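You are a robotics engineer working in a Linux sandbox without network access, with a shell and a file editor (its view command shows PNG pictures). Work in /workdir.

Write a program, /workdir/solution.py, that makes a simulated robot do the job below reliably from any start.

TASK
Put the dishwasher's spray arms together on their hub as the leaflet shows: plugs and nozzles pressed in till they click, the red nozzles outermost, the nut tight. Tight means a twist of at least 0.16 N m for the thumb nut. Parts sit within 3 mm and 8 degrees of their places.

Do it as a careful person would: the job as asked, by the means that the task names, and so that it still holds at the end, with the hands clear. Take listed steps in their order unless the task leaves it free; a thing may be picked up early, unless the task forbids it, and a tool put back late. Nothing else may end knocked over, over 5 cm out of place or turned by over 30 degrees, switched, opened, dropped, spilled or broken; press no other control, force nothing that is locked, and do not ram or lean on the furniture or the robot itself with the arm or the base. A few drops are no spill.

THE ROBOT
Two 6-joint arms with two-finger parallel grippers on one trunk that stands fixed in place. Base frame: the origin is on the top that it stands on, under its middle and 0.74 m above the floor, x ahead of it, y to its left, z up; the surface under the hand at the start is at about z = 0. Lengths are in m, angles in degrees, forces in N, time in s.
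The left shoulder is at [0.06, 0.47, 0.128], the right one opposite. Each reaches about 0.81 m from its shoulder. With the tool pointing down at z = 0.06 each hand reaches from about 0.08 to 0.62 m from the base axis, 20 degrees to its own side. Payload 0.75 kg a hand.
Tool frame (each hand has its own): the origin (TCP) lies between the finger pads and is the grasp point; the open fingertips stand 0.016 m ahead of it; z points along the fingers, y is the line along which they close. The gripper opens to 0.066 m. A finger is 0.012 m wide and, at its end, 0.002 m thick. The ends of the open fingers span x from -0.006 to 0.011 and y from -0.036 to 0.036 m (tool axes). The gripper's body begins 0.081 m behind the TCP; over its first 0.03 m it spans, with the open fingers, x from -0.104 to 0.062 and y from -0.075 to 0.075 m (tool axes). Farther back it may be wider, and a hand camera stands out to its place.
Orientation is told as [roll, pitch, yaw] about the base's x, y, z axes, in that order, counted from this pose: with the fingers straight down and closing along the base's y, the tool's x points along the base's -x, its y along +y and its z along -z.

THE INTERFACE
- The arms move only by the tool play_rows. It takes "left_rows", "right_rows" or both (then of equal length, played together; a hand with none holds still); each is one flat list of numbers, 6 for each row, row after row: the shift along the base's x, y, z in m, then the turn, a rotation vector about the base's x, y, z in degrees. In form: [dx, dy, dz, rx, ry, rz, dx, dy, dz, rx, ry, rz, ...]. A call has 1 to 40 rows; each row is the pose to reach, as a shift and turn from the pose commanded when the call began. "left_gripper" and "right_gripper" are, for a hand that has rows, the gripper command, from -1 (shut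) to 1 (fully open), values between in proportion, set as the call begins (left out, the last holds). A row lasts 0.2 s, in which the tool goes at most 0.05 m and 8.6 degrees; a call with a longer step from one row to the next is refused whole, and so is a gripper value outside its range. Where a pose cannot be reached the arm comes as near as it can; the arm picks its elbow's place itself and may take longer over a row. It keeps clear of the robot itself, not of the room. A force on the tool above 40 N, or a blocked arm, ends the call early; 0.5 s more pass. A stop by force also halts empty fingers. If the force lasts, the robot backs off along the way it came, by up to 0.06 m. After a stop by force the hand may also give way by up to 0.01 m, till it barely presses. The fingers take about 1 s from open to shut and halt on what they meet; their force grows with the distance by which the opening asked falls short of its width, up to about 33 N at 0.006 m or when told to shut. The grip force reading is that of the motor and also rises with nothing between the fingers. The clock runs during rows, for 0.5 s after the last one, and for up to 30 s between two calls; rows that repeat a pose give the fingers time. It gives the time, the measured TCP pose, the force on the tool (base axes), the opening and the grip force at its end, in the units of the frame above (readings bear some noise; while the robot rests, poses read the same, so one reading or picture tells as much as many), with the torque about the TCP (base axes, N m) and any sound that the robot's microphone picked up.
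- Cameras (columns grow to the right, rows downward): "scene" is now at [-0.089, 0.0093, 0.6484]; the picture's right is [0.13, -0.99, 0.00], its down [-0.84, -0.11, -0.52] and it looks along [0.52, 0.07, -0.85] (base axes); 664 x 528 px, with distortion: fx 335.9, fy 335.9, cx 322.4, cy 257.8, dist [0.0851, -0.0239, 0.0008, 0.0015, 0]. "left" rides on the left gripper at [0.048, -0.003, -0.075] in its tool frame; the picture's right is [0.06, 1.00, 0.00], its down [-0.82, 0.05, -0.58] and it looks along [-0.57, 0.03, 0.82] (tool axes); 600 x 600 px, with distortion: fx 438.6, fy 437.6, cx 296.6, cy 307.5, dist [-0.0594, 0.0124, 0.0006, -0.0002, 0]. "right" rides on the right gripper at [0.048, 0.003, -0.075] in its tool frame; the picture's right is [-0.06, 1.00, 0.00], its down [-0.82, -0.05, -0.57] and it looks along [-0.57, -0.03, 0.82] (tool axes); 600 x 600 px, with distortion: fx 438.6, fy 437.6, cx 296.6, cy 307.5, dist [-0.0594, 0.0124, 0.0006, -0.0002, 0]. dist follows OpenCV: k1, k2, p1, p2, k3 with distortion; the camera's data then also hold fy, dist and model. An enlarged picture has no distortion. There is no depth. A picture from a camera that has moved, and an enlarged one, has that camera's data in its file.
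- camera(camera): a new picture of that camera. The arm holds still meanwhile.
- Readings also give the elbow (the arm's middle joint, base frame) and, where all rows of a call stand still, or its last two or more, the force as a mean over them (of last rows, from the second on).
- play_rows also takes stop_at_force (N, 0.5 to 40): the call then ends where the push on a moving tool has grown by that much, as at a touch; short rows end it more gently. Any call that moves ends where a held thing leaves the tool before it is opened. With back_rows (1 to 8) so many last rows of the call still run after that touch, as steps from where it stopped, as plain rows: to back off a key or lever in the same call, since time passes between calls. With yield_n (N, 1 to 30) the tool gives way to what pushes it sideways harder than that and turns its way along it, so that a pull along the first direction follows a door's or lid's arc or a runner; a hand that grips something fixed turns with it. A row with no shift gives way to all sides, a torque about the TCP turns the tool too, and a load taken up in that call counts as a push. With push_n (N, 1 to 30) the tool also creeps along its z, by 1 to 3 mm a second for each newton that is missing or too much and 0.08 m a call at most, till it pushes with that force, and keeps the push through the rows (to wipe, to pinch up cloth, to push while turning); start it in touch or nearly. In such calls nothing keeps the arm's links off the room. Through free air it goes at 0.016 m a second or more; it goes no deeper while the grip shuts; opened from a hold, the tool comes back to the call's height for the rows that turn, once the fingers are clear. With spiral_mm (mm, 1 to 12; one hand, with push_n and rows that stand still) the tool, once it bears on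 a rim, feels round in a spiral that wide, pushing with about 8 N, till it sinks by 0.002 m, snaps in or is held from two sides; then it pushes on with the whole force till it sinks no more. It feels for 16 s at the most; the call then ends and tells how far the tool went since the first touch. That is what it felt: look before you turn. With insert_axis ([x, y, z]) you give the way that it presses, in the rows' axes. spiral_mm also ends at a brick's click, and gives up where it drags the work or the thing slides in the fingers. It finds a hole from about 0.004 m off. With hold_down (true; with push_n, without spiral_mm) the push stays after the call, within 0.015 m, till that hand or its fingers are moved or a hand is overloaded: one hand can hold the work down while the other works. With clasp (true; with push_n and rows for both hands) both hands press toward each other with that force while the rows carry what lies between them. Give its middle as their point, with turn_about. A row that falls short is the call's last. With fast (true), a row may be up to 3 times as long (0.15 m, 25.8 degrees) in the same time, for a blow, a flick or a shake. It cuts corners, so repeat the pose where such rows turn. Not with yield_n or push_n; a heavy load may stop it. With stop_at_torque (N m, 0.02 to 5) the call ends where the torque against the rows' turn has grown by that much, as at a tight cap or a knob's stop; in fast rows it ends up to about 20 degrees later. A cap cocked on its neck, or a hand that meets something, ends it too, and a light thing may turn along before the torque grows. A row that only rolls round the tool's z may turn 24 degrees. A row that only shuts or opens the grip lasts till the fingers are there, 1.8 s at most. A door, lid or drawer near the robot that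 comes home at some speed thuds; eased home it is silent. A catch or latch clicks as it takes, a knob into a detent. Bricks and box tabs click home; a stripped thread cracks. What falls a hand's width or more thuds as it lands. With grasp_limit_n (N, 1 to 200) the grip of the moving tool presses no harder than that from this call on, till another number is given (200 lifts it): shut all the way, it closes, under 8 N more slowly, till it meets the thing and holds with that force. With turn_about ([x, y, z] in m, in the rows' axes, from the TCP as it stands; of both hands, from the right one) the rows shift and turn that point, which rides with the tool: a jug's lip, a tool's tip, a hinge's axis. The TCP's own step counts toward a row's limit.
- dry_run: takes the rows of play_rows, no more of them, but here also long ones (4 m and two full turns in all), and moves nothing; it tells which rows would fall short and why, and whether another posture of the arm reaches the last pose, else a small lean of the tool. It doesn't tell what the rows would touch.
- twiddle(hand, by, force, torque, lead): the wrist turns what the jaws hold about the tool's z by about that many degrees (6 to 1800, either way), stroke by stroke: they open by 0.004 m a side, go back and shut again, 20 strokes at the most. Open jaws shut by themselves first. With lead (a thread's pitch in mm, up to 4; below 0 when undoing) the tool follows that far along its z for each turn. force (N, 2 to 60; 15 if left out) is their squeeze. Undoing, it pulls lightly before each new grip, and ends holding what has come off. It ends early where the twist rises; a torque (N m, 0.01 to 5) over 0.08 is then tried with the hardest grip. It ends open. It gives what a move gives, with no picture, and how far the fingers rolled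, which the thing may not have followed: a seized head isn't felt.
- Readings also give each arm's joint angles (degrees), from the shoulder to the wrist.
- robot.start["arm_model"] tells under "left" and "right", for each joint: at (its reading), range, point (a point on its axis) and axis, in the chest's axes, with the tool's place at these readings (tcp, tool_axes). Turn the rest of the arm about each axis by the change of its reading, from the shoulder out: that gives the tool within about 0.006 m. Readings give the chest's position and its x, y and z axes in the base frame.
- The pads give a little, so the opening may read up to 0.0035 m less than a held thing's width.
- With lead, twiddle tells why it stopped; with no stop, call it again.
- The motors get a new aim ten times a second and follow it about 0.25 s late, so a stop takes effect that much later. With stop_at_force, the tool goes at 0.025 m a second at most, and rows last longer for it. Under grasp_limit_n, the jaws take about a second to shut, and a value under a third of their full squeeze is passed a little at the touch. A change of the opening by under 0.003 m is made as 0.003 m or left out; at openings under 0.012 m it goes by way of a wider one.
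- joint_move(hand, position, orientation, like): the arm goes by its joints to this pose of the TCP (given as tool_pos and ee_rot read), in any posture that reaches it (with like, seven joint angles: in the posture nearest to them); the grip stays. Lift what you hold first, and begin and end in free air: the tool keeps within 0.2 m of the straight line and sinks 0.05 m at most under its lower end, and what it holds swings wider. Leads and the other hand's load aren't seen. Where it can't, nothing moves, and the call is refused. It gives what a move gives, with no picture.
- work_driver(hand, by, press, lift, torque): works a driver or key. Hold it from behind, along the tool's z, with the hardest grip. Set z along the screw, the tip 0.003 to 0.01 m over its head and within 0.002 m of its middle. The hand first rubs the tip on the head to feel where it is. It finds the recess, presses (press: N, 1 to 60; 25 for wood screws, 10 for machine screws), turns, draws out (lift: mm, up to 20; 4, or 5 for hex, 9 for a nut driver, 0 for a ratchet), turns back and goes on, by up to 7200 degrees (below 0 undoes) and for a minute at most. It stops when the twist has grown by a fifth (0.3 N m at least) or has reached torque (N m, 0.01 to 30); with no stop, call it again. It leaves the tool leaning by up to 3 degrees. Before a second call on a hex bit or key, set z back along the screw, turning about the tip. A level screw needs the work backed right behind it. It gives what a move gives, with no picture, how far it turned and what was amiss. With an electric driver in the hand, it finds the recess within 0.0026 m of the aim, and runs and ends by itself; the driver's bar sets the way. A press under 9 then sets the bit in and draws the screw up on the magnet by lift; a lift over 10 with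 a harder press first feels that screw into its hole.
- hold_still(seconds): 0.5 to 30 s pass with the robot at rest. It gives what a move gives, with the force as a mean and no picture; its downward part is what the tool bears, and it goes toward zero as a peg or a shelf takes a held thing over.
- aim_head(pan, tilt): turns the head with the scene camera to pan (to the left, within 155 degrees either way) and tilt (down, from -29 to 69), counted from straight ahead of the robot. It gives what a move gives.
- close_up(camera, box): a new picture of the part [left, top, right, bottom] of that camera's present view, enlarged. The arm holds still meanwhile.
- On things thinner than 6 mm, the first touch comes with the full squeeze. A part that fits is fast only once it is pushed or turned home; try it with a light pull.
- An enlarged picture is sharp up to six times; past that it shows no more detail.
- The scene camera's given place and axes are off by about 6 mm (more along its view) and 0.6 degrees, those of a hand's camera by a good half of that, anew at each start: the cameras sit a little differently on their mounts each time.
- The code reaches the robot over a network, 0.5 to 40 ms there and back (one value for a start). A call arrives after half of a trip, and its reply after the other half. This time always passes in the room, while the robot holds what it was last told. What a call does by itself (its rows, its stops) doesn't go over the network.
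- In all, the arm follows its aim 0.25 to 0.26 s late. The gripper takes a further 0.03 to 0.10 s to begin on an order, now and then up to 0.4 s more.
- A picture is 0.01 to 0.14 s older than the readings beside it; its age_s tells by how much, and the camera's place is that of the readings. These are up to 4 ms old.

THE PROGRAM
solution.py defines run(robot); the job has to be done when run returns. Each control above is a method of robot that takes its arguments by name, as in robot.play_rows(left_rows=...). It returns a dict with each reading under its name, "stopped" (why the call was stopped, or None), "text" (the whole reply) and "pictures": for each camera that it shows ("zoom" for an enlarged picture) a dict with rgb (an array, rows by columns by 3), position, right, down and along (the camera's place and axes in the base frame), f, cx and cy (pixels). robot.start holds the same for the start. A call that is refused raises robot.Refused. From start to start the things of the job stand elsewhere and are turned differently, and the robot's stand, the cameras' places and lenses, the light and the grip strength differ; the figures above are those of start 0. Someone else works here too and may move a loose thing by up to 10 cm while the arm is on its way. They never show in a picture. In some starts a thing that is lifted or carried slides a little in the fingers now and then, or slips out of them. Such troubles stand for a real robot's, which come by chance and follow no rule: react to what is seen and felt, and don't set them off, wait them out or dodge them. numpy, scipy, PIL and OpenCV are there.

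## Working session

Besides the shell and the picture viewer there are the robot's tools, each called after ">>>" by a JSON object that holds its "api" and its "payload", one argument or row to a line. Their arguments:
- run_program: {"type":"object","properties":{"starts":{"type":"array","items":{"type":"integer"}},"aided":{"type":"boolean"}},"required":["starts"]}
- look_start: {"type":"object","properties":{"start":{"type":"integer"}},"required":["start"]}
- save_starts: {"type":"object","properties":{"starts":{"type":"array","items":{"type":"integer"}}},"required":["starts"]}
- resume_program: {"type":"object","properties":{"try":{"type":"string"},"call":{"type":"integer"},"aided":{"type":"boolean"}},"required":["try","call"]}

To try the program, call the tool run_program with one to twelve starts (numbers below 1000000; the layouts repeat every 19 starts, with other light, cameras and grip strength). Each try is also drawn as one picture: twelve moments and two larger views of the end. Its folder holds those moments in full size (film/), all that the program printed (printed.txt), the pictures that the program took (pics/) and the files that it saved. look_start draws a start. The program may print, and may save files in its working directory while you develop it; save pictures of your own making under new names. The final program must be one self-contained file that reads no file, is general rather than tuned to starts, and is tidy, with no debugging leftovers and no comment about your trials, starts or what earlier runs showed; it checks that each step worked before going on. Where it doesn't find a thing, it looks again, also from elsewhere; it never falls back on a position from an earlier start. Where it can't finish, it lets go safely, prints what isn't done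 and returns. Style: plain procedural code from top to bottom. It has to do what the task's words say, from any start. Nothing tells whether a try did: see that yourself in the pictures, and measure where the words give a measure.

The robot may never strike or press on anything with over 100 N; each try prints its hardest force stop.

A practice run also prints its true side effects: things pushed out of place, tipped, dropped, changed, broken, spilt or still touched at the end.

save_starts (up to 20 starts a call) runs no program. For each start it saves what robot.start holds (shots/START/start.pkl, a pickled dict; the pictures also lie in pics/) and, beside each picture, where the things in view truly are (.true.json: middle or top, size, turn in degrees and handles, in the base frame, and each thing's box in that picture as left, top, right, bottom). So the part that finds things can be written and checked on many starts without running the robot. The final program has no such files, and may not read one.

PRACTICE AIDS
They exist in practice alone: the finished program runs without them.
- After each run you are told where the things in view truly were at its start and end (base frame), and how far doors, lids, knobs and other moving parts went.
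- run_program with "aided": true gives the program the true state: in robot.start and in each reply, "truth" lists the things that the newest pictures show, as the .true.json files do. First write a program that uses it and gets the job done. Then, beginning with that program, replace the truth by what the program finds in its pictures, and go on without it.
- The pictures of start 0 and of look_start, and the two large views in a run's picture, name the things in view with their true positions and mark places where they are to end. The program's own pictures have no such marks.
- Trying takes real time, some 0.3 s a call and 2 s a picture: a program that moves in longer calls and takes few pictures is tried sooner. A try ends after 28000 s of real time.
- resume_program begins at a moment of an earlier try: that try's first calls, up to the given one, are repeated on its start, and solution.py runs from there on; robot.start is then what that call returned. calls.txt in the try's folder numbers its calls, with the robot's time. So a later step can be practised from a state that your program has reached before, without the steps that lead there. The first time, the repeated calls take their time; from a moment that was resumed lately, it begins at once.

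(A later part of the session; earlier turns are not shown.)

```bash
mkdir -p /workdir/dev; cd /workdir/dev; cat > base0.py <<'E'
import numpy as np, time, pickle, cv2
from scipy.spatial.transform import Rotation as Rot
DOWN=np.diag([-1.,1.,-1.])
S={'cmd':{},'log':[]}
def rpy(a): return Rot.from_euler('xyz',a,degrees=True).as_matrix()@DOWN
def to_rpy(R): return Rot.from_matrix(R@DOWN).as_euler('xyz',degrees=True)
def note(r):
    if 'left_tool_pos' in r: S['r']=r
    return r
def read(h): return np.array(S['r'][h+'_tool_pos']),rpy(S['r'][h+'_ee_rot'])
def begin(robot):
    S['robot']=robot; S['r']=robot.start
    for h in('left','right'): S['cmd'][h]=read(h)
def jmove(h,p,a):
    note(S['robot'].joint_move(hand=h,position=list(map(float,p)),orientation=list(map(float,a)))); S['cmd'][h]=(np.array(p,float),rpy(a))
def play(h,poses,grip=None,**kw):
    p0,R0=S['cmd'][h]; rows=[]
    for p,R in poses: rows+=list(p-p0)+list(Rot.from_matrix(R@R0.T).as_rotvec(degrees=True))
    a={h+'_rows':[float(x) for x in rows]}
    if grip is not None: a[h+'_gripper']=grip
    r=note(S['robot'].play_rows(**a,**kw)); S['cmd'][h]=poses[-1]
    if r['stopped']: print('STOP',r['stopped'])
    return r
def move(h,p,a,grip=None,step=0.04,**kw):
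    R=rpy(a) if np.ndim(a)==1 else a; p=np.array(p,float)
    p0,R0=S['cmd'][h]; w=Rot.from_matrix(R@R0.T).as_rotvec()
    n=int(max(1,np.ceil(np.linalg.norm(p-p0)/step),np.ceil(np.degrees(np.linalg.norm(w))/8)))
    return play(h,[(p0+(p-p0)*k/n,Rot.from_rotvec(w*k/n).as_matrix()@R0) for k in range(1,n+1)],grip,**kw)
def keep(tag,cam,r):
    pic=dict(list(r['pictures'].values())[0]); rgb=pic.pop('rgb')
    name=f"s{len(S['log']):03d}_{tag}.png"
    cv2.imwrite(name,rgb[:,:,::-1])
    S['log'].append(dict(tag=tag,cam=cam,file=name,pic=pic,r={k:v for k,v in S['r'].items() if k not in('pictures','text')},cmd=dict(S['cmd']),truth=r.get('truth')))
    pickle.dump(S['log'],open('log.pkl','wb'))
    pic=dict(pic); pic['rgb']=rgb
    return pic
def shot(tag,cam): return keep(tag,cam,S['robot'].camera(camera=cam))
def zoom(tag,cam,box): return keep(tag,cam,S['robot'].close_up(camera=cam,box=[int(round(b)) for b in box]))
def proj(pic,X):
    d=np.array(X)-pic['position']; z=d@pic['along']
    return np.array([pic['cx']+pic['f']*(d@pic['right'])/z,pic['cy']+pic['f']*(d@pic['down'])/z])
def truth(name):
    return [t for t in S['robot'].start['truth'] if t['name']==name]
E
cat > e1.py <<'E'
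def run(robot):
    begin(robot)
    print(type(robot.start['truth']), str(robot.start['truth'])[:600])
    def look(h,tag,X,off,a,zs):
        X=np.array(X); move(h,X+off,a); note(robot.hold_still(seconds=0.5))
        pic=shot(tag,h)
        for z in zs:
            u=np.clip(proj(pic,X),z,600-z); zoom(tag+'_z',h,[u[0]-z,u[1]-z,u[0]+z,u[1]+z])
    jmove('left',[0.35,0.35,0.22],[0,0,0])
    look('left','wide',[0.324,0.293,0.03],[0,0,0.2],[0,25,0],[100])
    look('left','wide_c',[0.324,0.293,0.03],[0,0,0.05],[0,0,0],[150])
    look('left','wide_e',[0.21,0.30,0.03],[0,0,0.05],[0,0,0],[150])
    look('left','wide_s',[0.324,0.293,0.03],[0,0,0.12],[0,0,-90],[150])
    look('left','narrow_c',[0.319,0.209,0.025],[0,0,0.05],[0,0,0],[150])
    look('left','narrow_e',[0.22,0.216,0.025],[0,0,0.05],[0,0,0],[150])
    look('left','ring',[0.244,0.135,0.014],[0,0,0.05],[0,0,0],[150])
    look('left','spacer',[0.438,0.125,0.02],[0,0,0.05],[0,0,0],[120])
    move('left',[0.35,0.12,0.25],[0,0,0])
    look('left','hub',[0.27,-0.067,0.10],[0,0,0.13],[0,0,-30],[150])
    move('left',[0.3,0.3,0.25],[0,0,0])
    jmove('right',[0.35,-0.35,0.22],[0,0,0])
    look('right','tray',[0.35,-0.372,0.02],[0,0,0.25],[0,25,0],[])
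    look('right','plug',[0.419,-0.274,0.02],[0,0,0.05],[0,0,0],[110])
    look('right','nut',[0.446,-0.432,0.02],[0,0,0.05],[0,0,0],[110])
    look('right','white',[0.326,-0.29,0.02],[0,0,0.05],[0,0,0],[90])
    look('right','red',[0.339,-0.369,0.02],[0,0,0.05],[0,0,0],[90])
    look('right','lying',[0.248,-0.508,0.014],[0,0,0.06],[0,0,0],[90])
    move('right',[0.3,-0.3,0.22],[0,0,30])
    look('right','hubside',[0.27,-0.067,0.10],[0,-0.07,0.08],[0,-30,90],[150])
    look('right','hubtop',[0.27,-0.067,0.135],[0,-0.03,0.04],[0,-30,90],[70])
E
cat > mk.sh <<'E'
#!/bin/bash
cd /workdir/dev; cat "$@" > ../solution.py; python3 -m py_compile ../solution.py
E
chmod +x mk.sh; ./mk.sh base0.py e1.py
cat > mont.py <<'E'
import sys,glob,cv2,numpy as np,os
def mont(files,cols=3,size=600,out='/tmp/a.png',label=True):
    ims=[]
    for f in files:
        im=cv2.imread(f) if isinstance(f,str) else f
        s=size/max(im.shape[:2]); im=cv2.resize(im,None,fx=s,fy=s,interpolation=cv2.INTER_AREA if s<1 else cv2.INTER_CUBIC)
        c=np.zeros((size,size,3),np.uint8); c[:im.shape[0],:im.shape[1]]=im[:size,:size]
        if label and isinstance(f,str): cv2.putText(c,os.path.basename(f)[:-4],(4,size-6),0,0.5,(0,255,255),1)
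        ims.append(c)
    while len(ims)%cols: ims.append(np.zeros_like(ims[0]))
    cv2.imwrite(out,np.vstack([np.hstack(ims[i:i+cols]) for i in range(0,len(ims),cols)]))
if __name__=='__main__':
    mont(sys.argv[4:],int(sys.argv[2]),int(sys.argv[3]),sys.argv[1])
E
```

```text
(no output)
```

>>> {"api": "run_program", "payload": {
  "starts": [6],
  "aided": true
}}

```text
start 6: the program ran to its end; ended at 54 s after 72 calls; force stops 0; side effects: none; picture: runs/004_start6/film.png
truly, at the start (base frame, m): spray arm hub middle [0.27, -0.067, 0.073], turned 130.0 degrees; bearing ring middle [0.244, 0.135, 0.01], turned -94.0 degrees; wide wash arm middle [0.324, 0.293, 0.019], turned -4.0 degrees; spacer bush middle [0.438, 0.125, 0.015], turned 120.0 degrees; narrow rinse arm middle [0.319, 0.209, 0.016], turned -4.0 degrees; flush plug middle [0.419, -0.274, 0.017], turned -81.0 degrees; flush plug middle [0.433, -0.353, 0.017], turned -81.0 degrees; white nozzle middle [0.237, -0.305, 0.018], turned -81.0 degrees; white nozzle middle [0.25, -0.383, 0.018], turned -81.0 degrees; white nozzle middle [0.352, -0.448, 0.018], turned -81.0 degrees; white nozzle middle [0.326, -0.29, 0.018], turned -81.0 degrees; red nozzle middle [0.248, -0.508, 0.014], turned -162.0 degrees; red nozzle middle [0.339, -0.369, 0.018], turned -81.0 degrees; thumb nut middle [0.446, -0.432, 0.015], turned -81.0 degrees; nozzle tray middle [0.35, -0.372, 0.007], turned -81.0 degrees; blue t-shirt middle [0.478, -0.657, 0.049], its own corners (two of the hem, then the upper outer ends) [[0.596, -0.66, 0.007], [0.453, -0.671, 0.006], [0.593, -0.592, 0.006], [0.551, -0.721, 0.006]], the middle of its top edge [0.341, -0.634, 0.009], 12% lying open
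truly, at the end (base frame, m): spray arm hub middle [0.27, -0.067, 0.073], turned 130.0 degrees; bearing ring middle [0.244, 0.135, 0.01], turned -94.0 degrees; wide wash arm middle [0.324, 0.293, 0.019], turned -4.0 degrees; spacer bush middle [0.438, 0.125, 0.015], turned 120.0 degrees; narrow rinse arm middle [0.319, 0.209, 0.016], turned -4.0 degrees; flush plug middle [0.419, -0.274, 0.017], turned -81.0 degrees; flush plug middle [0.433, -0.353, 0.017], turned -81.0 degrees; white nozzle middle [0.237, -0.305, 0.018], turned -81.0 degrees; white nozzle middle [0.25, -0.383, 0.018], turned -81.0 degrees; white nozzle middle [0.352, -0.448, 0.018], turned -81.0 degrees; white nozzle middle [0.326, -0.29, 0.018], turned -81.0 degrees; red nozzle middle [0.248, -0.508, 0.014], turned -162.0 degrees; red nozzle middle [0.339, -0.369, 0.018], turned -81.0 degrees; thumb nut middle [0.446, -0.432, 0.015], turned -81.0 degrees; spray arm tray middle [0.319, 0.219, 0.006], turned -94.0 degrees; nozzle tray middle [0.35, -0.372, 0.007], turned -81.0 degrees
<class 'list'> [{'name': 'spray arm hub', 'centre': [0.27, -0.067, 0.073], 'size': [0.15, 0.15, 0.145], 'yaw': 130.0, 'tilt': 0, 'foot_top_z': [0.0, 0.145]}, {'name': 'bearing ring', 'centre': [0.244, 0.135, 0.01], 'size': [0.048, 0.048, 0.009], 'yaw': -94.0, 'tilt': 0, 'foot_top_z': [0.005, 0.014]}, {'name': 'wide wash arm', 'centre': [0.324, 0.293, 0.019], 'size': [0.28, 0.05, 0.028], 'yaw': -4.0, 'tilt': 0, 'foot_top_z': [0.005, 0.033]}, {'name': 'spacer bush', 'centre': [0.438, 0.125, 0.015], 'size': [0.032, 0.032, 0.02], 'yaw': 120.0, 'tilt': 0, 'foot_top_z': [0.005, 0.025]}, {'name': 'narrow rinse arm'
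```

```bash
cd /workdir; ls runs/004_start6/s0*.png | wc -l; python3 dev/mont.py /tmp/a.png 4 480 $(ls runs/004_start6/s0*.png | head -16); python3 dev/mont.py /tmp/b.png 4 480 $(ls runs/004_start6/s0*.png | tail -n +17 | grep -v s018)
```

```text
33
```

View /tmp/a.png

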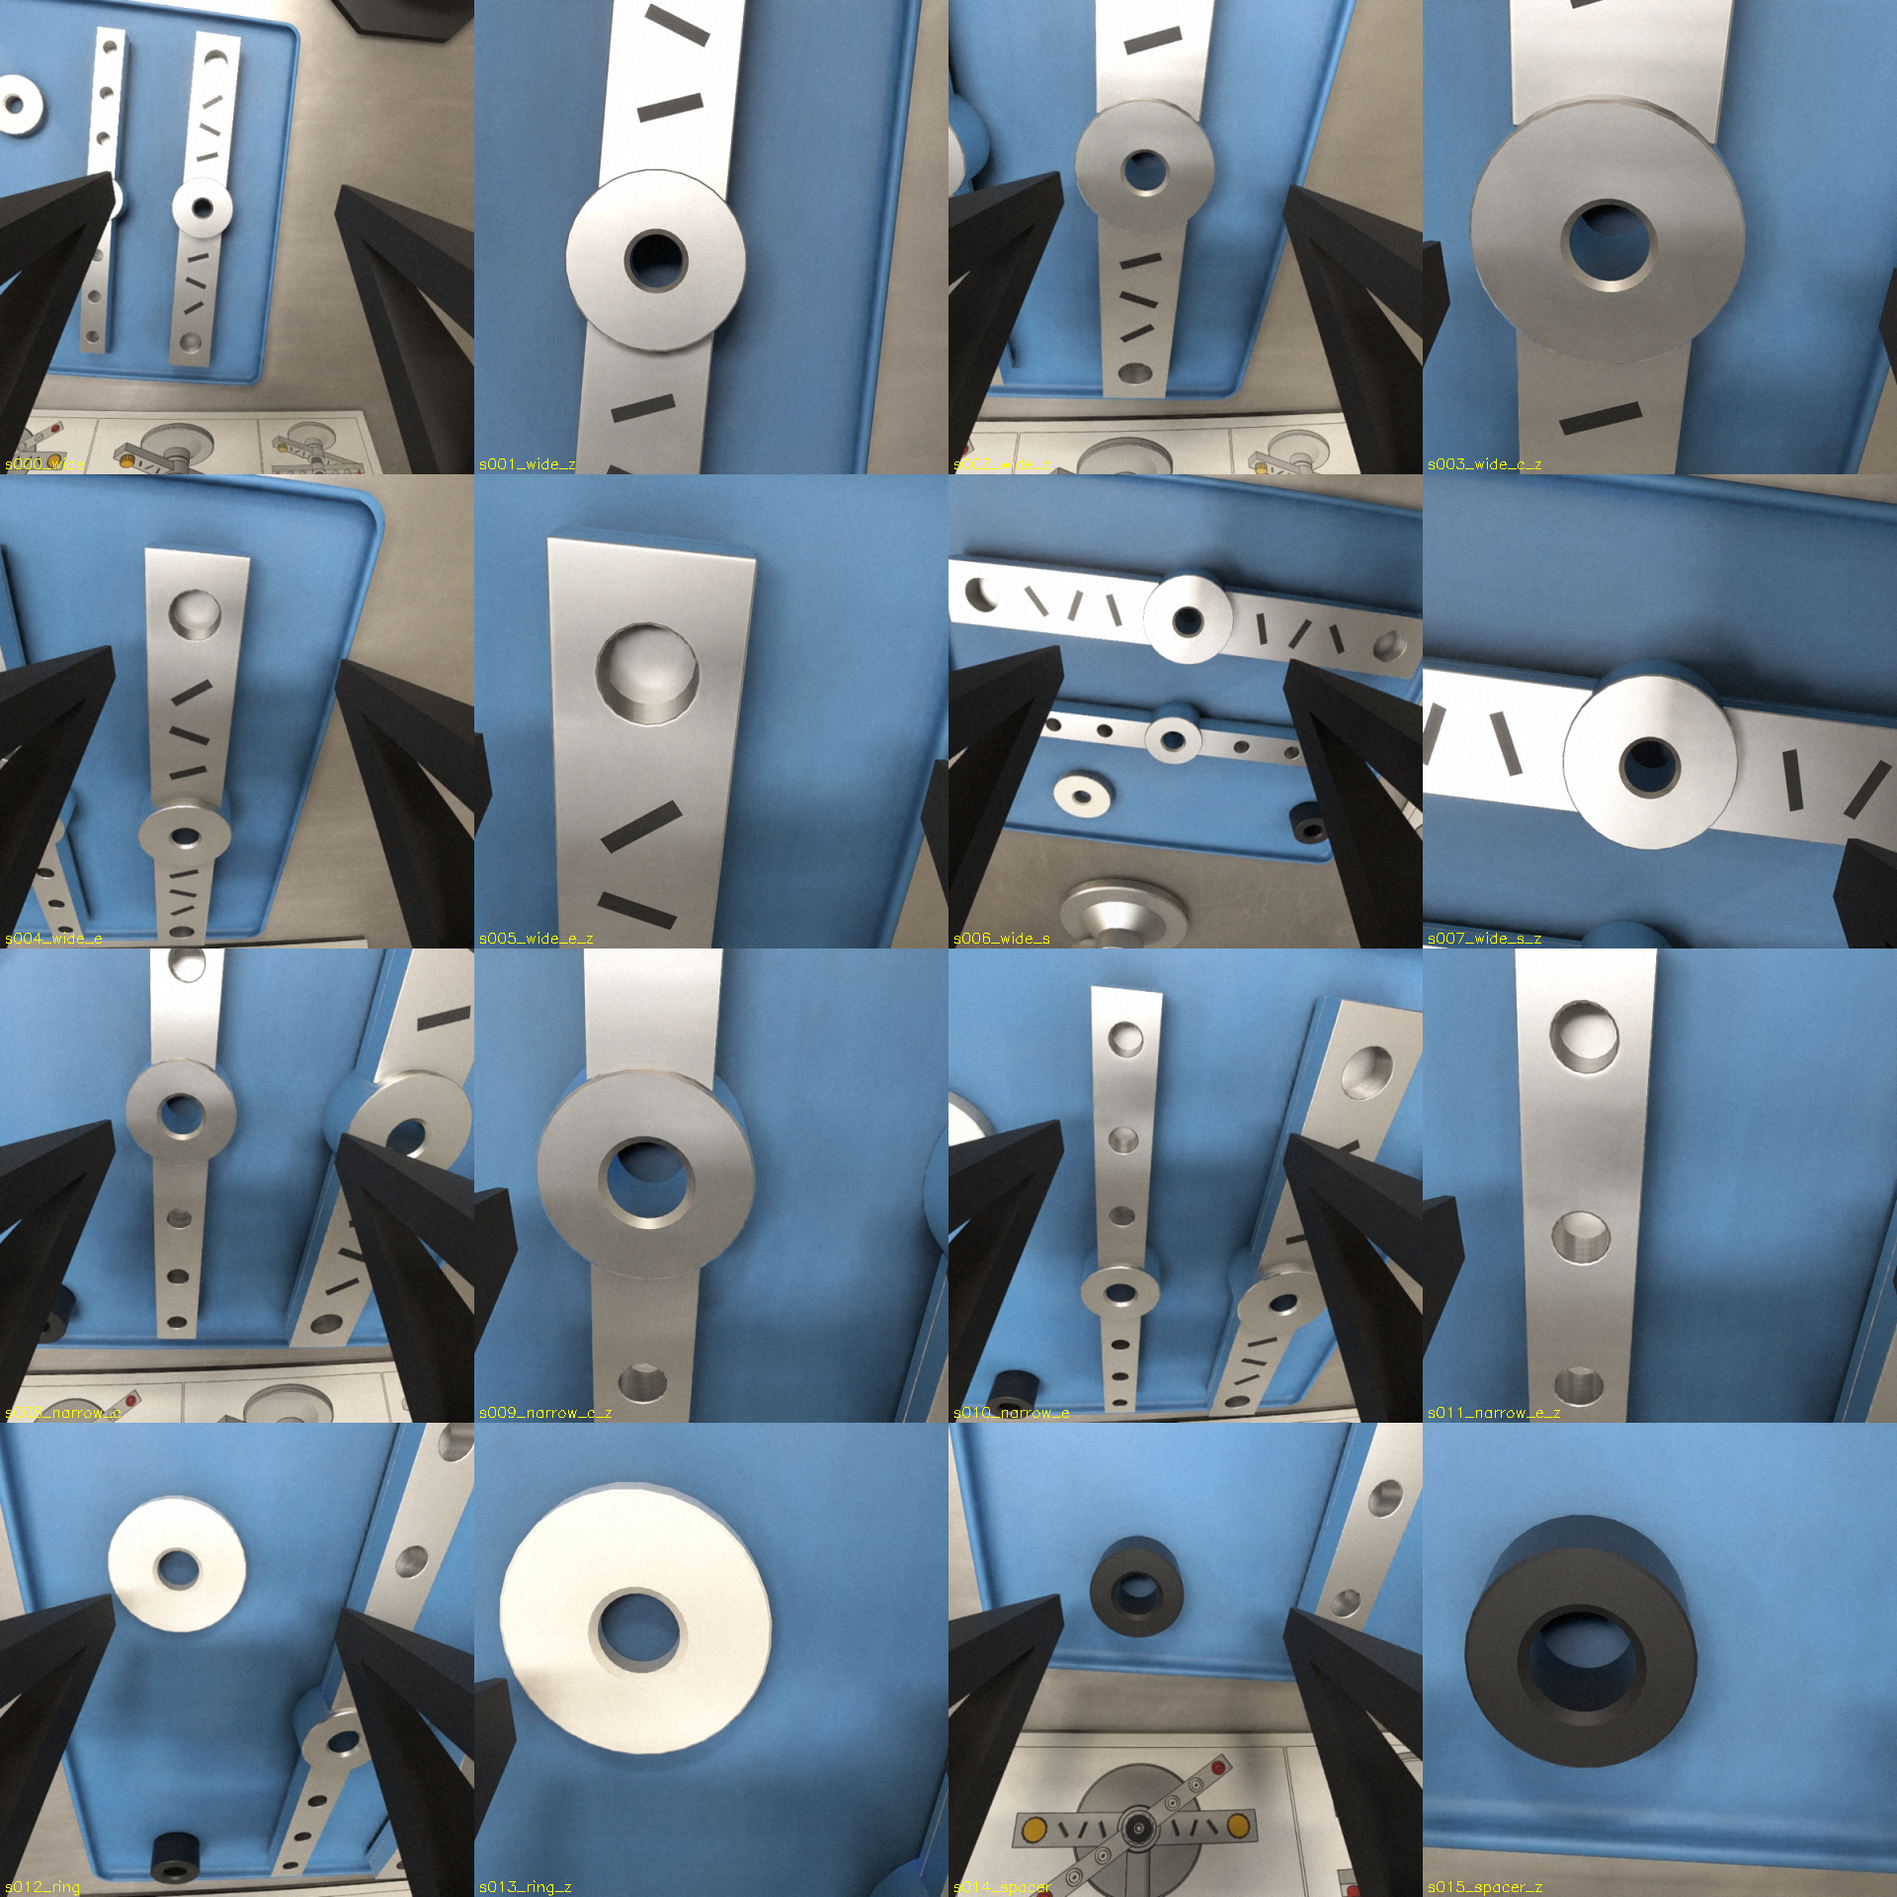

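View /tmp/b.png

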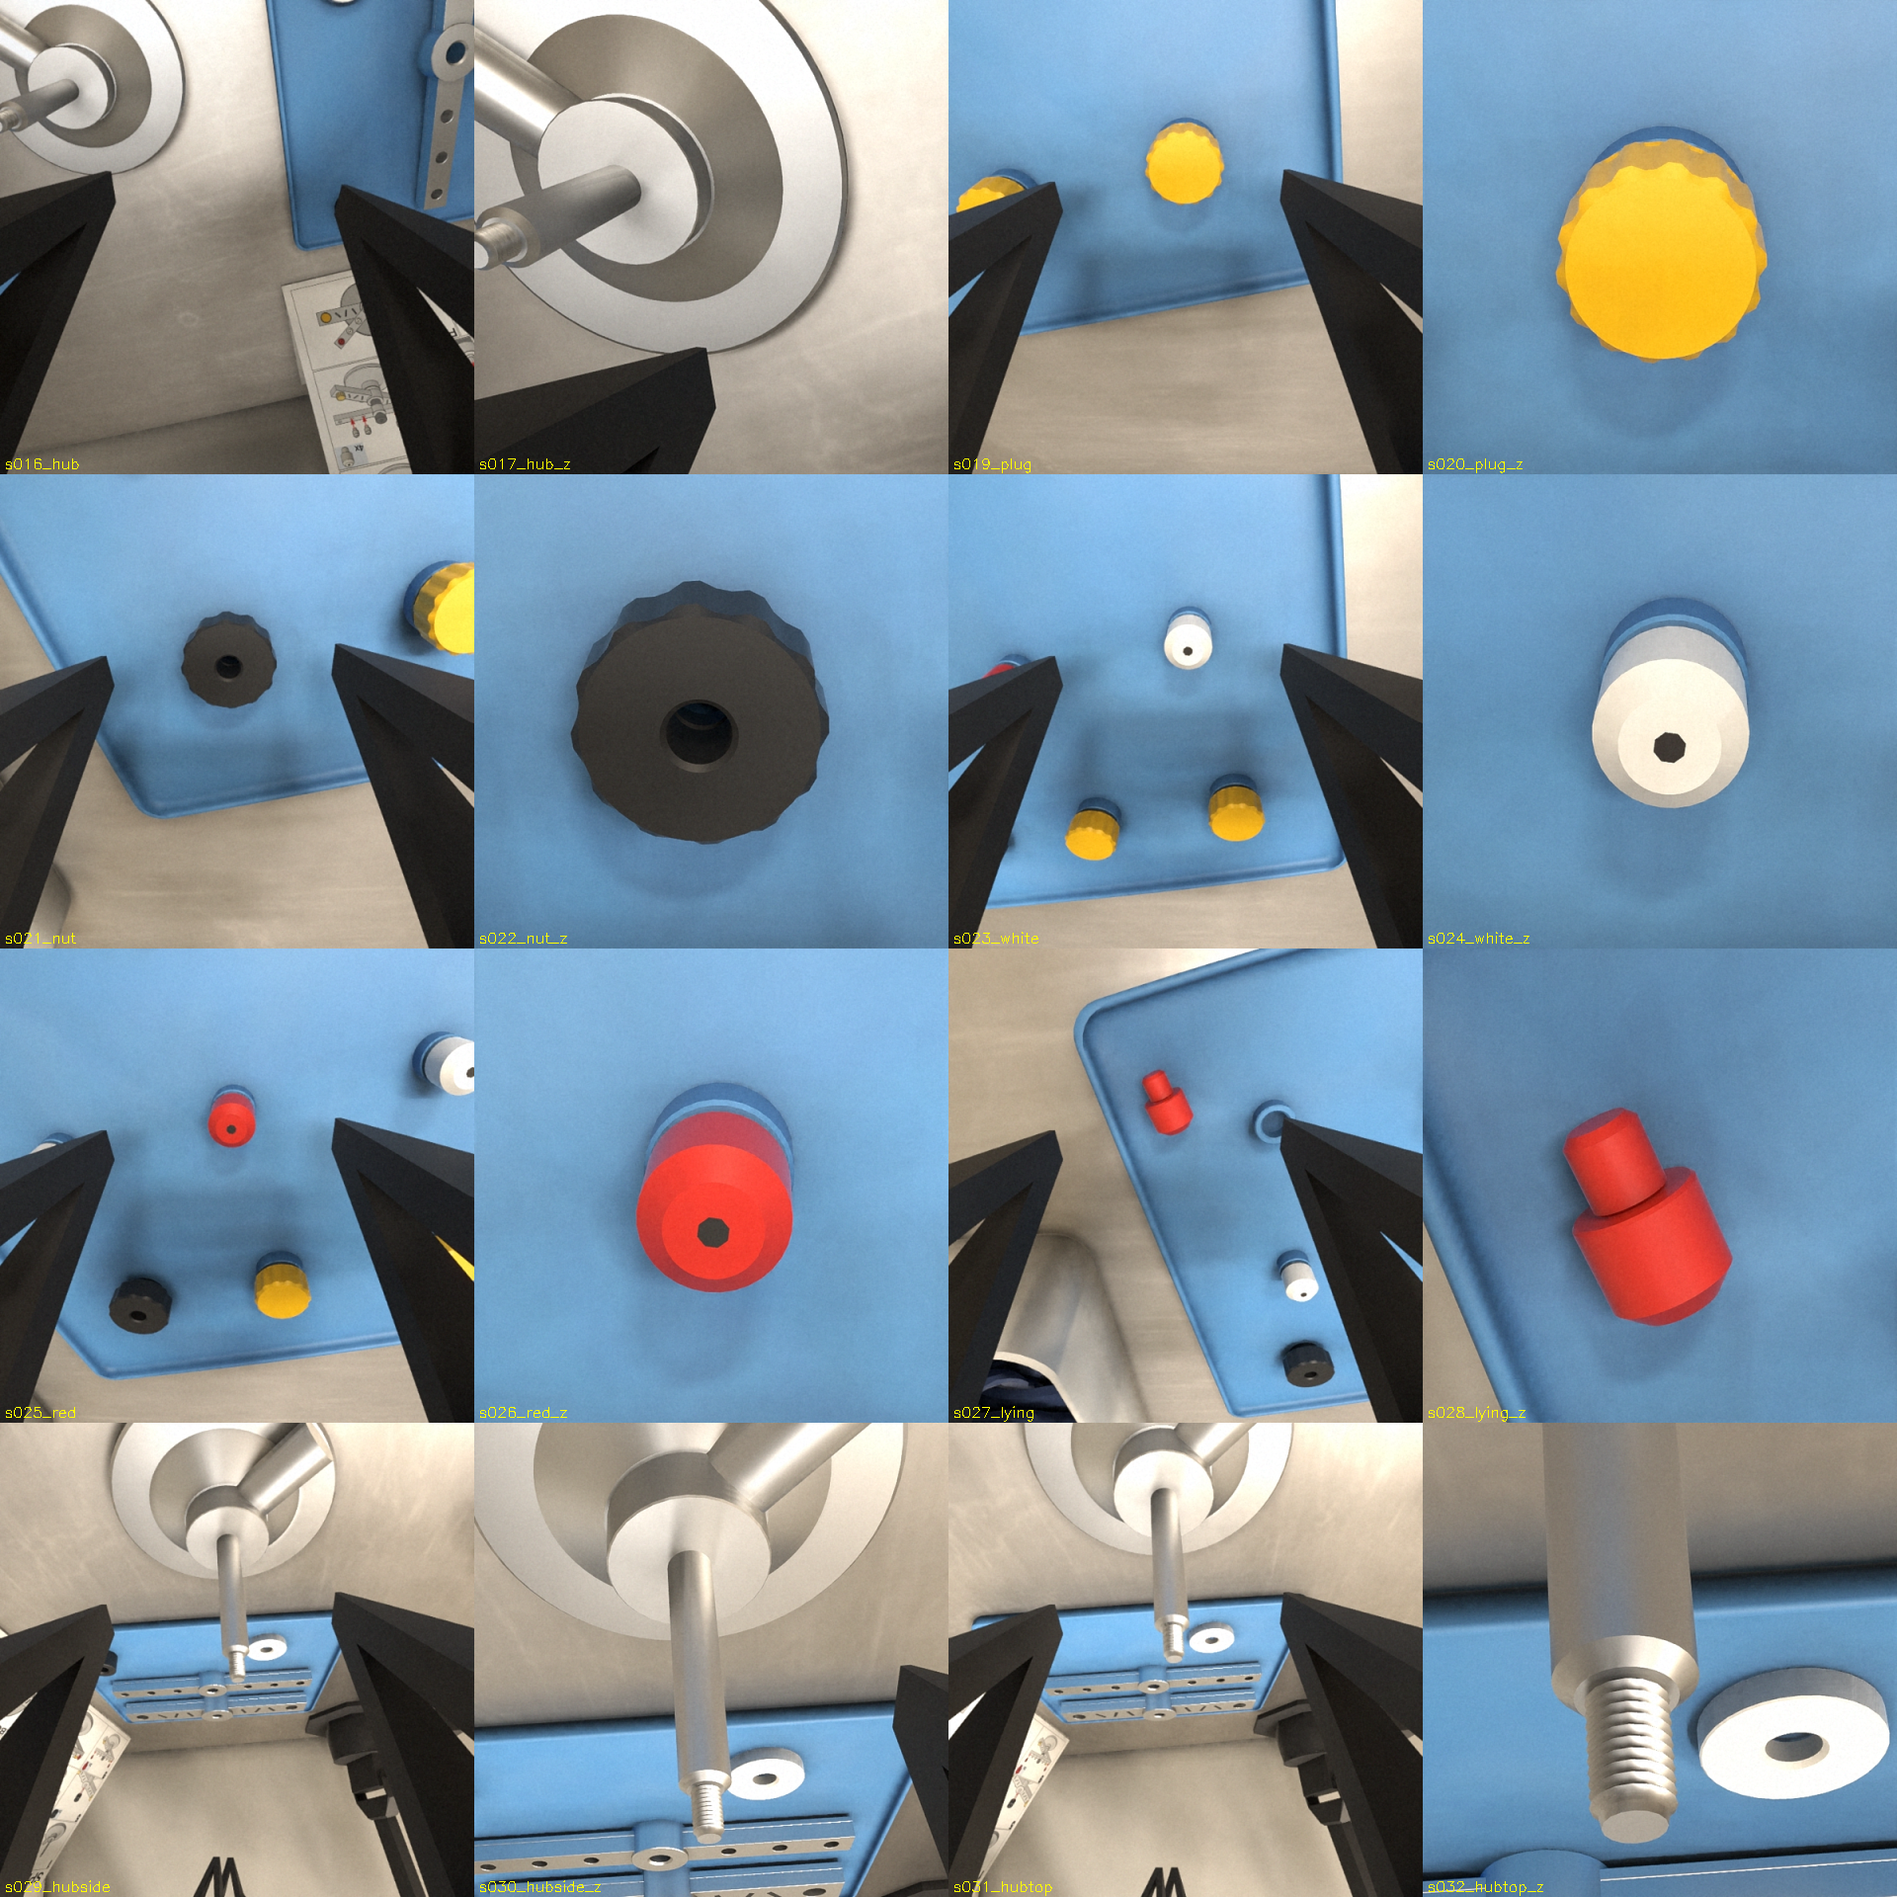

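```bash
cd /workdir/dev; cat > vis0.py <<'E'
import numpy as np, cv2, pickle
from scipy.spatial.transform import Rotation as Rot
MM=0.001
def pose(p=(0,0,0),R=None):
    T=np.eye(4); T[:3,3]=p
    if R is not None: T[:3,:3]=R
    return T
def rotv(w): return cv2.Rodrigues(np.asarray(w,float))[0]
def rotz(deg): return rotv([0,0,np.radians(deg)])
inv=np.linalg.inv
def apply(T,P): return np.asarray(P)@T[:3,:3].T+T[:3,3]
def make_view(pic):
    R=np.stack([pic['right'],pic['down'],pic['along']],1); U,_,V=np.linalg.svd(R)
    return dict(rgb=pic['rgb'],img=cv2.GaussianBlur(np.sqrt(pic['rgb'].astype(np.float32)+8)*16,(0,0),0.8),f=np.array([pic['f'],pic.get('fy',pic['f'])]),c=np.array([pic['cx'],pic['cy']]),dist=pic.get('dist'),T=pose(pic['position'],U@V))
def project(view,P):
    z=np.maximum(P[:,2:],1e-3); q=P[:,:2]/z
    if view['dist'] is not None:
        k1,k2,p1,p2,_=view['dist']; x,y=q.T; r2=np.minimum(x*x+y*y,2.0); g=1+k1*r2+k2*r2*r2
        q=np.stack([x*g+2*p1*x*y+p2*(r2+2*x*x),y*g+p1*(r2+2*y*y)+2*p2*x*y],1)
    return q*view['f']+view['c']
def lathe(profile,rims=()):
    pr=np.array(profile,float)*MM
    return dict(circles=[(0,0,z,r) for r,z in pr if r>0]+[(0,0,z*MM,r*MM) for r,z in rims],lines=[],
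      cones=[(a[1],a[0],b[1],b[0]) for a,b in zip(pr,pr[1:]) if b[1]>a[1]],hulls=[])
def box_hull(lo,hi):
    return np.array([[*(s*np.eye(3)[i]),-s*(hi[i] if s>0 else lo[i])] for i in range(3) for s in(1,-1)])
def outline(m,eye,counts=None,step=0.002):
    """points and tangents"""
    P,D,C=[],[],[]
    segs=list(m['lines'])
    d=np.hypot(eye[0],eye[1]); az=np.arctan2(eye[1],eye[0])
    for z0,r0,z1,r1 in m['cones']:
        c=(r0+(r1-r0)/(z1-z0)*(eye[2]-z0))/max(d,1e-9)
        for s in(1,-1):
            a=az+s*np.arccos(np.clip(c,-1,1)); u=np.array([np.cos(a),np.sin(a)])
            segs.append((np.r_[r0*u,z0],np.r_[r1*u,z1]) if abs(c)<0.98 else (np.r_[0,0,z0],np.r_[0,0,z1]))
    k=0
    for x,y,z,r in m['circles']:
        n=counts[k] if counts else int(np.clip(2*np.pi*r/step,12,120)); k+=1; C.append(n)
        a=np.arange(n)*2*np.pi/n
        P.append(np.stack([x+r*np.cos(a),y+r*np.sin(a),np.full(n,z)],1)); D.append(np.stack([-np.sin(a),np.cos(a),0*a],1))
    for a,b in segs:
        a=np.asarray(a);b=np.asarray(b);L=np.linalg.norm(b-a); n=counts[k] if counts else max(1,int(L/step)); k+=1; C.append(n)
        P.append(a+((np.arange(n)+.5)/n)[:,None]*(b-a)); D.append(np.tile((b-a)/L,(n,1)))
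    return np.vstack(P),np.vstack(D),C
def hidden(m,P,eye,grow=-0.00015):
    V=eye-P; out=np.zeros(len(P),bool); vz=np.where(abs(V[:,2])<1e-9,1e-9,V[:,2])
    for z0,r0,z1,r1 in m['cones']:
        ta=(z0-grow-P[:,2])/vz; tb=(z1+grow-P[:,2])/vz
        lo=np.maximum(np.minimum(ta,tb),0); hi=np.minimum(np.maximum(ta,tb),1)
        k=(r1-r0)/(z1-z0); ra=r0+grow*np.hypot(1,k)+k*(P[:,2]-z0); rb=k*V[:,2]
        A=V[:,0]**2+V[:,1]**2-rb**2; B=P[:,0]*V[:,0]+P[:,1]*V[:,1]-ra*rb; C=P[:,0]**2+P[:,1]**2-ra**2
        tm=np.clip(-B/np.where(abs(A)<1e-12,1e-12,A),lo,np.maximum(lo,hi))
        out|=(lo<hi)&(np.min([A*t*t+2*B*t+C for t in(lo,hi,tm)],0)<0)
    for H in m['hulls']:
        s=P@H[:,:3].T+H[:,3]-grow; v=V@H[:,:3].T; v=np.where(abs(v)<1e-12,1e-12,v); t=-s/v
        out|=np.maximum(np.where(v<0,t,0).max(1),0)<np.minimum(np.where(v>0,t,1).min(1),1)
    return out
def edge_candidates(view,U,N,w,tang=2):
    s=np.arange(-w-2,w+3,dtype=np.float32); Tn=np.stack([-N[:,1],N[:,0]],1); prof=0
    for t in(-tang,-tang/2,0,tang/2,tang):
        Q=(U+t*Tn)[:,None,:]+s[None,:,None]*N[:,None,:]
        prof=prof+cv2.remap(view['img'],Q.astype(np.float32),None,cv2.INTER_LINEAR,borderMode=cv2.BORDER_REPLICATE)/5
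    g=np.linalg.norm(prof[:,2:]-prof[:,:-2],axis=2)/2
    a,b,c=g[:,:-2],g[:,1:-1],g[:,2:]
    peak=(b>=a)&(b>c)&(b>2.0)
    off=s[2:-2]+np.clip((a-c)/np.minimum(2*(a-2*b+c),-1e-6),-.5,.5)
    return off,np.where(peak,b,0)
def fit(scene,x0,sig,widths=(20,10,5,3,2),step=0.002,mask=None,xprior=None):
    """scene(x) -> list of (view,[(model,T_cam_obj,use)])"""
    x=np.array(x0,float); xp=x.copy() if xprior is None else np.array(xprior,float); sig=np.array(sig,float)
    for w in widths:
      for rep in range(2):
        sc=scene(x); info=[]
        for view,items in sc:
            for m,T,use in items:
                if not use: continue
                P,D,C=outline(m,inv(T)[:3,3],step=step); Pc=apply(T,P); U=project(view,Pc); Tn=project(view,apply(T,P+1e-4*D))-U
                N=np.stack([Tn[:,1],-Tn[:,0]],1)/np.maximum(np.linalg.norm(Tn,axis=1),1e-9)[:,None]
                h,wd=view['img'].shape[:2]; ok=(U>3).all(1)&(U[:,0]<wd-4)&(U[:,1]<h-4)&(Pc[:,2]>0.02)
                for m2,T2,use2 in items:
                    Ti=inv(T2); ok&=~hidden(m2,apply(Ti,Pc),Ti[:3,3],-0.00015 if use2 else 0.001)
                if mask is not None: ok&=mask(view,U)
                info.append([C,ok,U[ok],N[ok],*(edge_candidates(view,U[ok],N[ok],int(np.ceil(w))) if ok.any() else (np.zeros((0,2*int(np.ceil(w))+1)),)*2),view])
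        def offsets(x):
            out=[];k=0
            for view,items in scene(x):
                for m,T,use in items:
                    if not use: continue
                    C,ok,U,N=info[k][:4];k+=1
                    out.append(((project(view,apply(T,outline(m,inv(T)[:3,3],C)[0][ok]))-U)*N).sum(1))
            return np.concatenate(out)
        J=np.stack([offsets(x+1e-5*e)/1e-5 for e in np.eye(len(x))],1)
        off=np.vstack([i[4] for i in info]); st=np.vstack([i[5] for i in info]); st=np.minimum(st,25)**0.7
        dx=np.zeros(len(x)); s=w/2
        for it in range(6):
            cur=J@dx; e=off-cur[:,None]; sc_=st*np.exp(-.5*(e/max(s,0.7))**2); j=sc_.argmax(1); r=np.arange(len(j))
            wt=sc_[r,j]/25**0.7/max(s,0.7)**2
            Hm=J.T@(J*wt[:,None])+np.diag(1/sig**2)
            dx=np.linalg.solve(Hm,J.T@(wt*off[r,j])+(xp-x)/sig**2); s*=0.9
        x=x+dx
    res=off[r,j]-J@dx; good=(st[r,j]>0)&(abs(res)<1.2)
    return dict(x=x,cov=inv(Hm),share=good.mean(),n=len(good),rms=np.sqrt(np.mean(res[good]**2)),info=info,good=good)
def draw(res,scale=1):
    out={};k=0
    for C,ok,U,N,_,_,view in res['info']:
        im=out.setdefault(id(view),cv2.resize(view['rgb'][:,:,::-1],None,fx=scale,fy=scale,interpolation=cv2.INTER_CUBIC))
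        for u in U:
            cv2.circle(im,tuple(int(v) for v in np.round(((u+.5)*scale-.5)*16)),16,(0,255,0) if res['good'][k] else (255,0,255),-1,cv2.LINE_AA,4);k+=1
    return list(out.values())
def load(run):
    import glob
    d=glob.glob(f'/workdir/runs/{run:03d}_*')[0]; L=pickle.load(open(d+'/log.pkl','rb'))
    for l in L:
        p=dict(l['pic']); p['rgb']=cv2.imread(d+'/'+l['file'])[:,:,::-1].copy(); l['view']=make_view(p)
    return L
def nudge(T,x,about=None):
    """shift and turn (world axes) about a point"""
    c=T[:3,3] if about is None else about; R=rotv(x[3:6])
    return pose(R@(T[:3,3]-c)+c+x[:3],R@T[:3,:3])
def ray_plane(view,u,z,T=None):
    T=view['T'] if T is None else T
    q=(np.atleast_2d(u)-view['c'])/view['f']
    if view['dist'] is not None:
        q=cv2.undistortPoints(q[:,None].astype(float),np.eye(3),np.asarray(view['dist']))[:,0]
    d=np.c_[q,np.ones(len(q))]@T[:3,:3].T
    return T[:3,3]+d*((z-T[2,3])/d[:,2])[:,None]
E
cat > t1.py <<'E'
from vis0 import *
L=load(4)
# rectify wide arm and narrow arm pictures onto their top planes to read rough sizes
def rect(v,c,yaw,z,w,h,s):
    X,Y=np.meshgrid((np.arange(w)-w/2)/s,(np.arange(h)-h/2)/s)
    P=np.stack([X.ravel()*MM,-Y.ravel()*MM,0*X.ravel()],1)@rotz(yaw).T+[c[0],c[1],z]
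    U=project(v,apply(inv(v['T']),P)).reshape(h,w,2).astype(np.float32)
    im=cv2.remap(v['rgb'][:,:,::-1].copy(),U,None,cv2.INTER_CUBIC)
    for k in range(-150,151,10):
        x=int(w/2+k*s); cv2.line(im,(x,0),(x,12 if k%50 else 25),(0,255,255),1)
    for k in range(-30,31,10):
        y=int(h/2+k*s); cv2.line(im,(0,y),(15,y),(0,255,255),1)
    return im
import json
p=json.load(open('/workdir/runs/002_start6/pics/008_zoom.json')); p['rgb']=cv2.imread('/workdir/runs/002_start6/pics/008_zoom.png')[:,:,::-1].copy()
v=make_view(p)
cv2.imwrite('/tmp/a.png',np.vstack([rect(v,[.324,.293],-4,.028,1800,420,6),rect(v,[.319,.209],-4,.023,1800,420,6)]))
E
python3 t1.py
```

```text
(no output)
```

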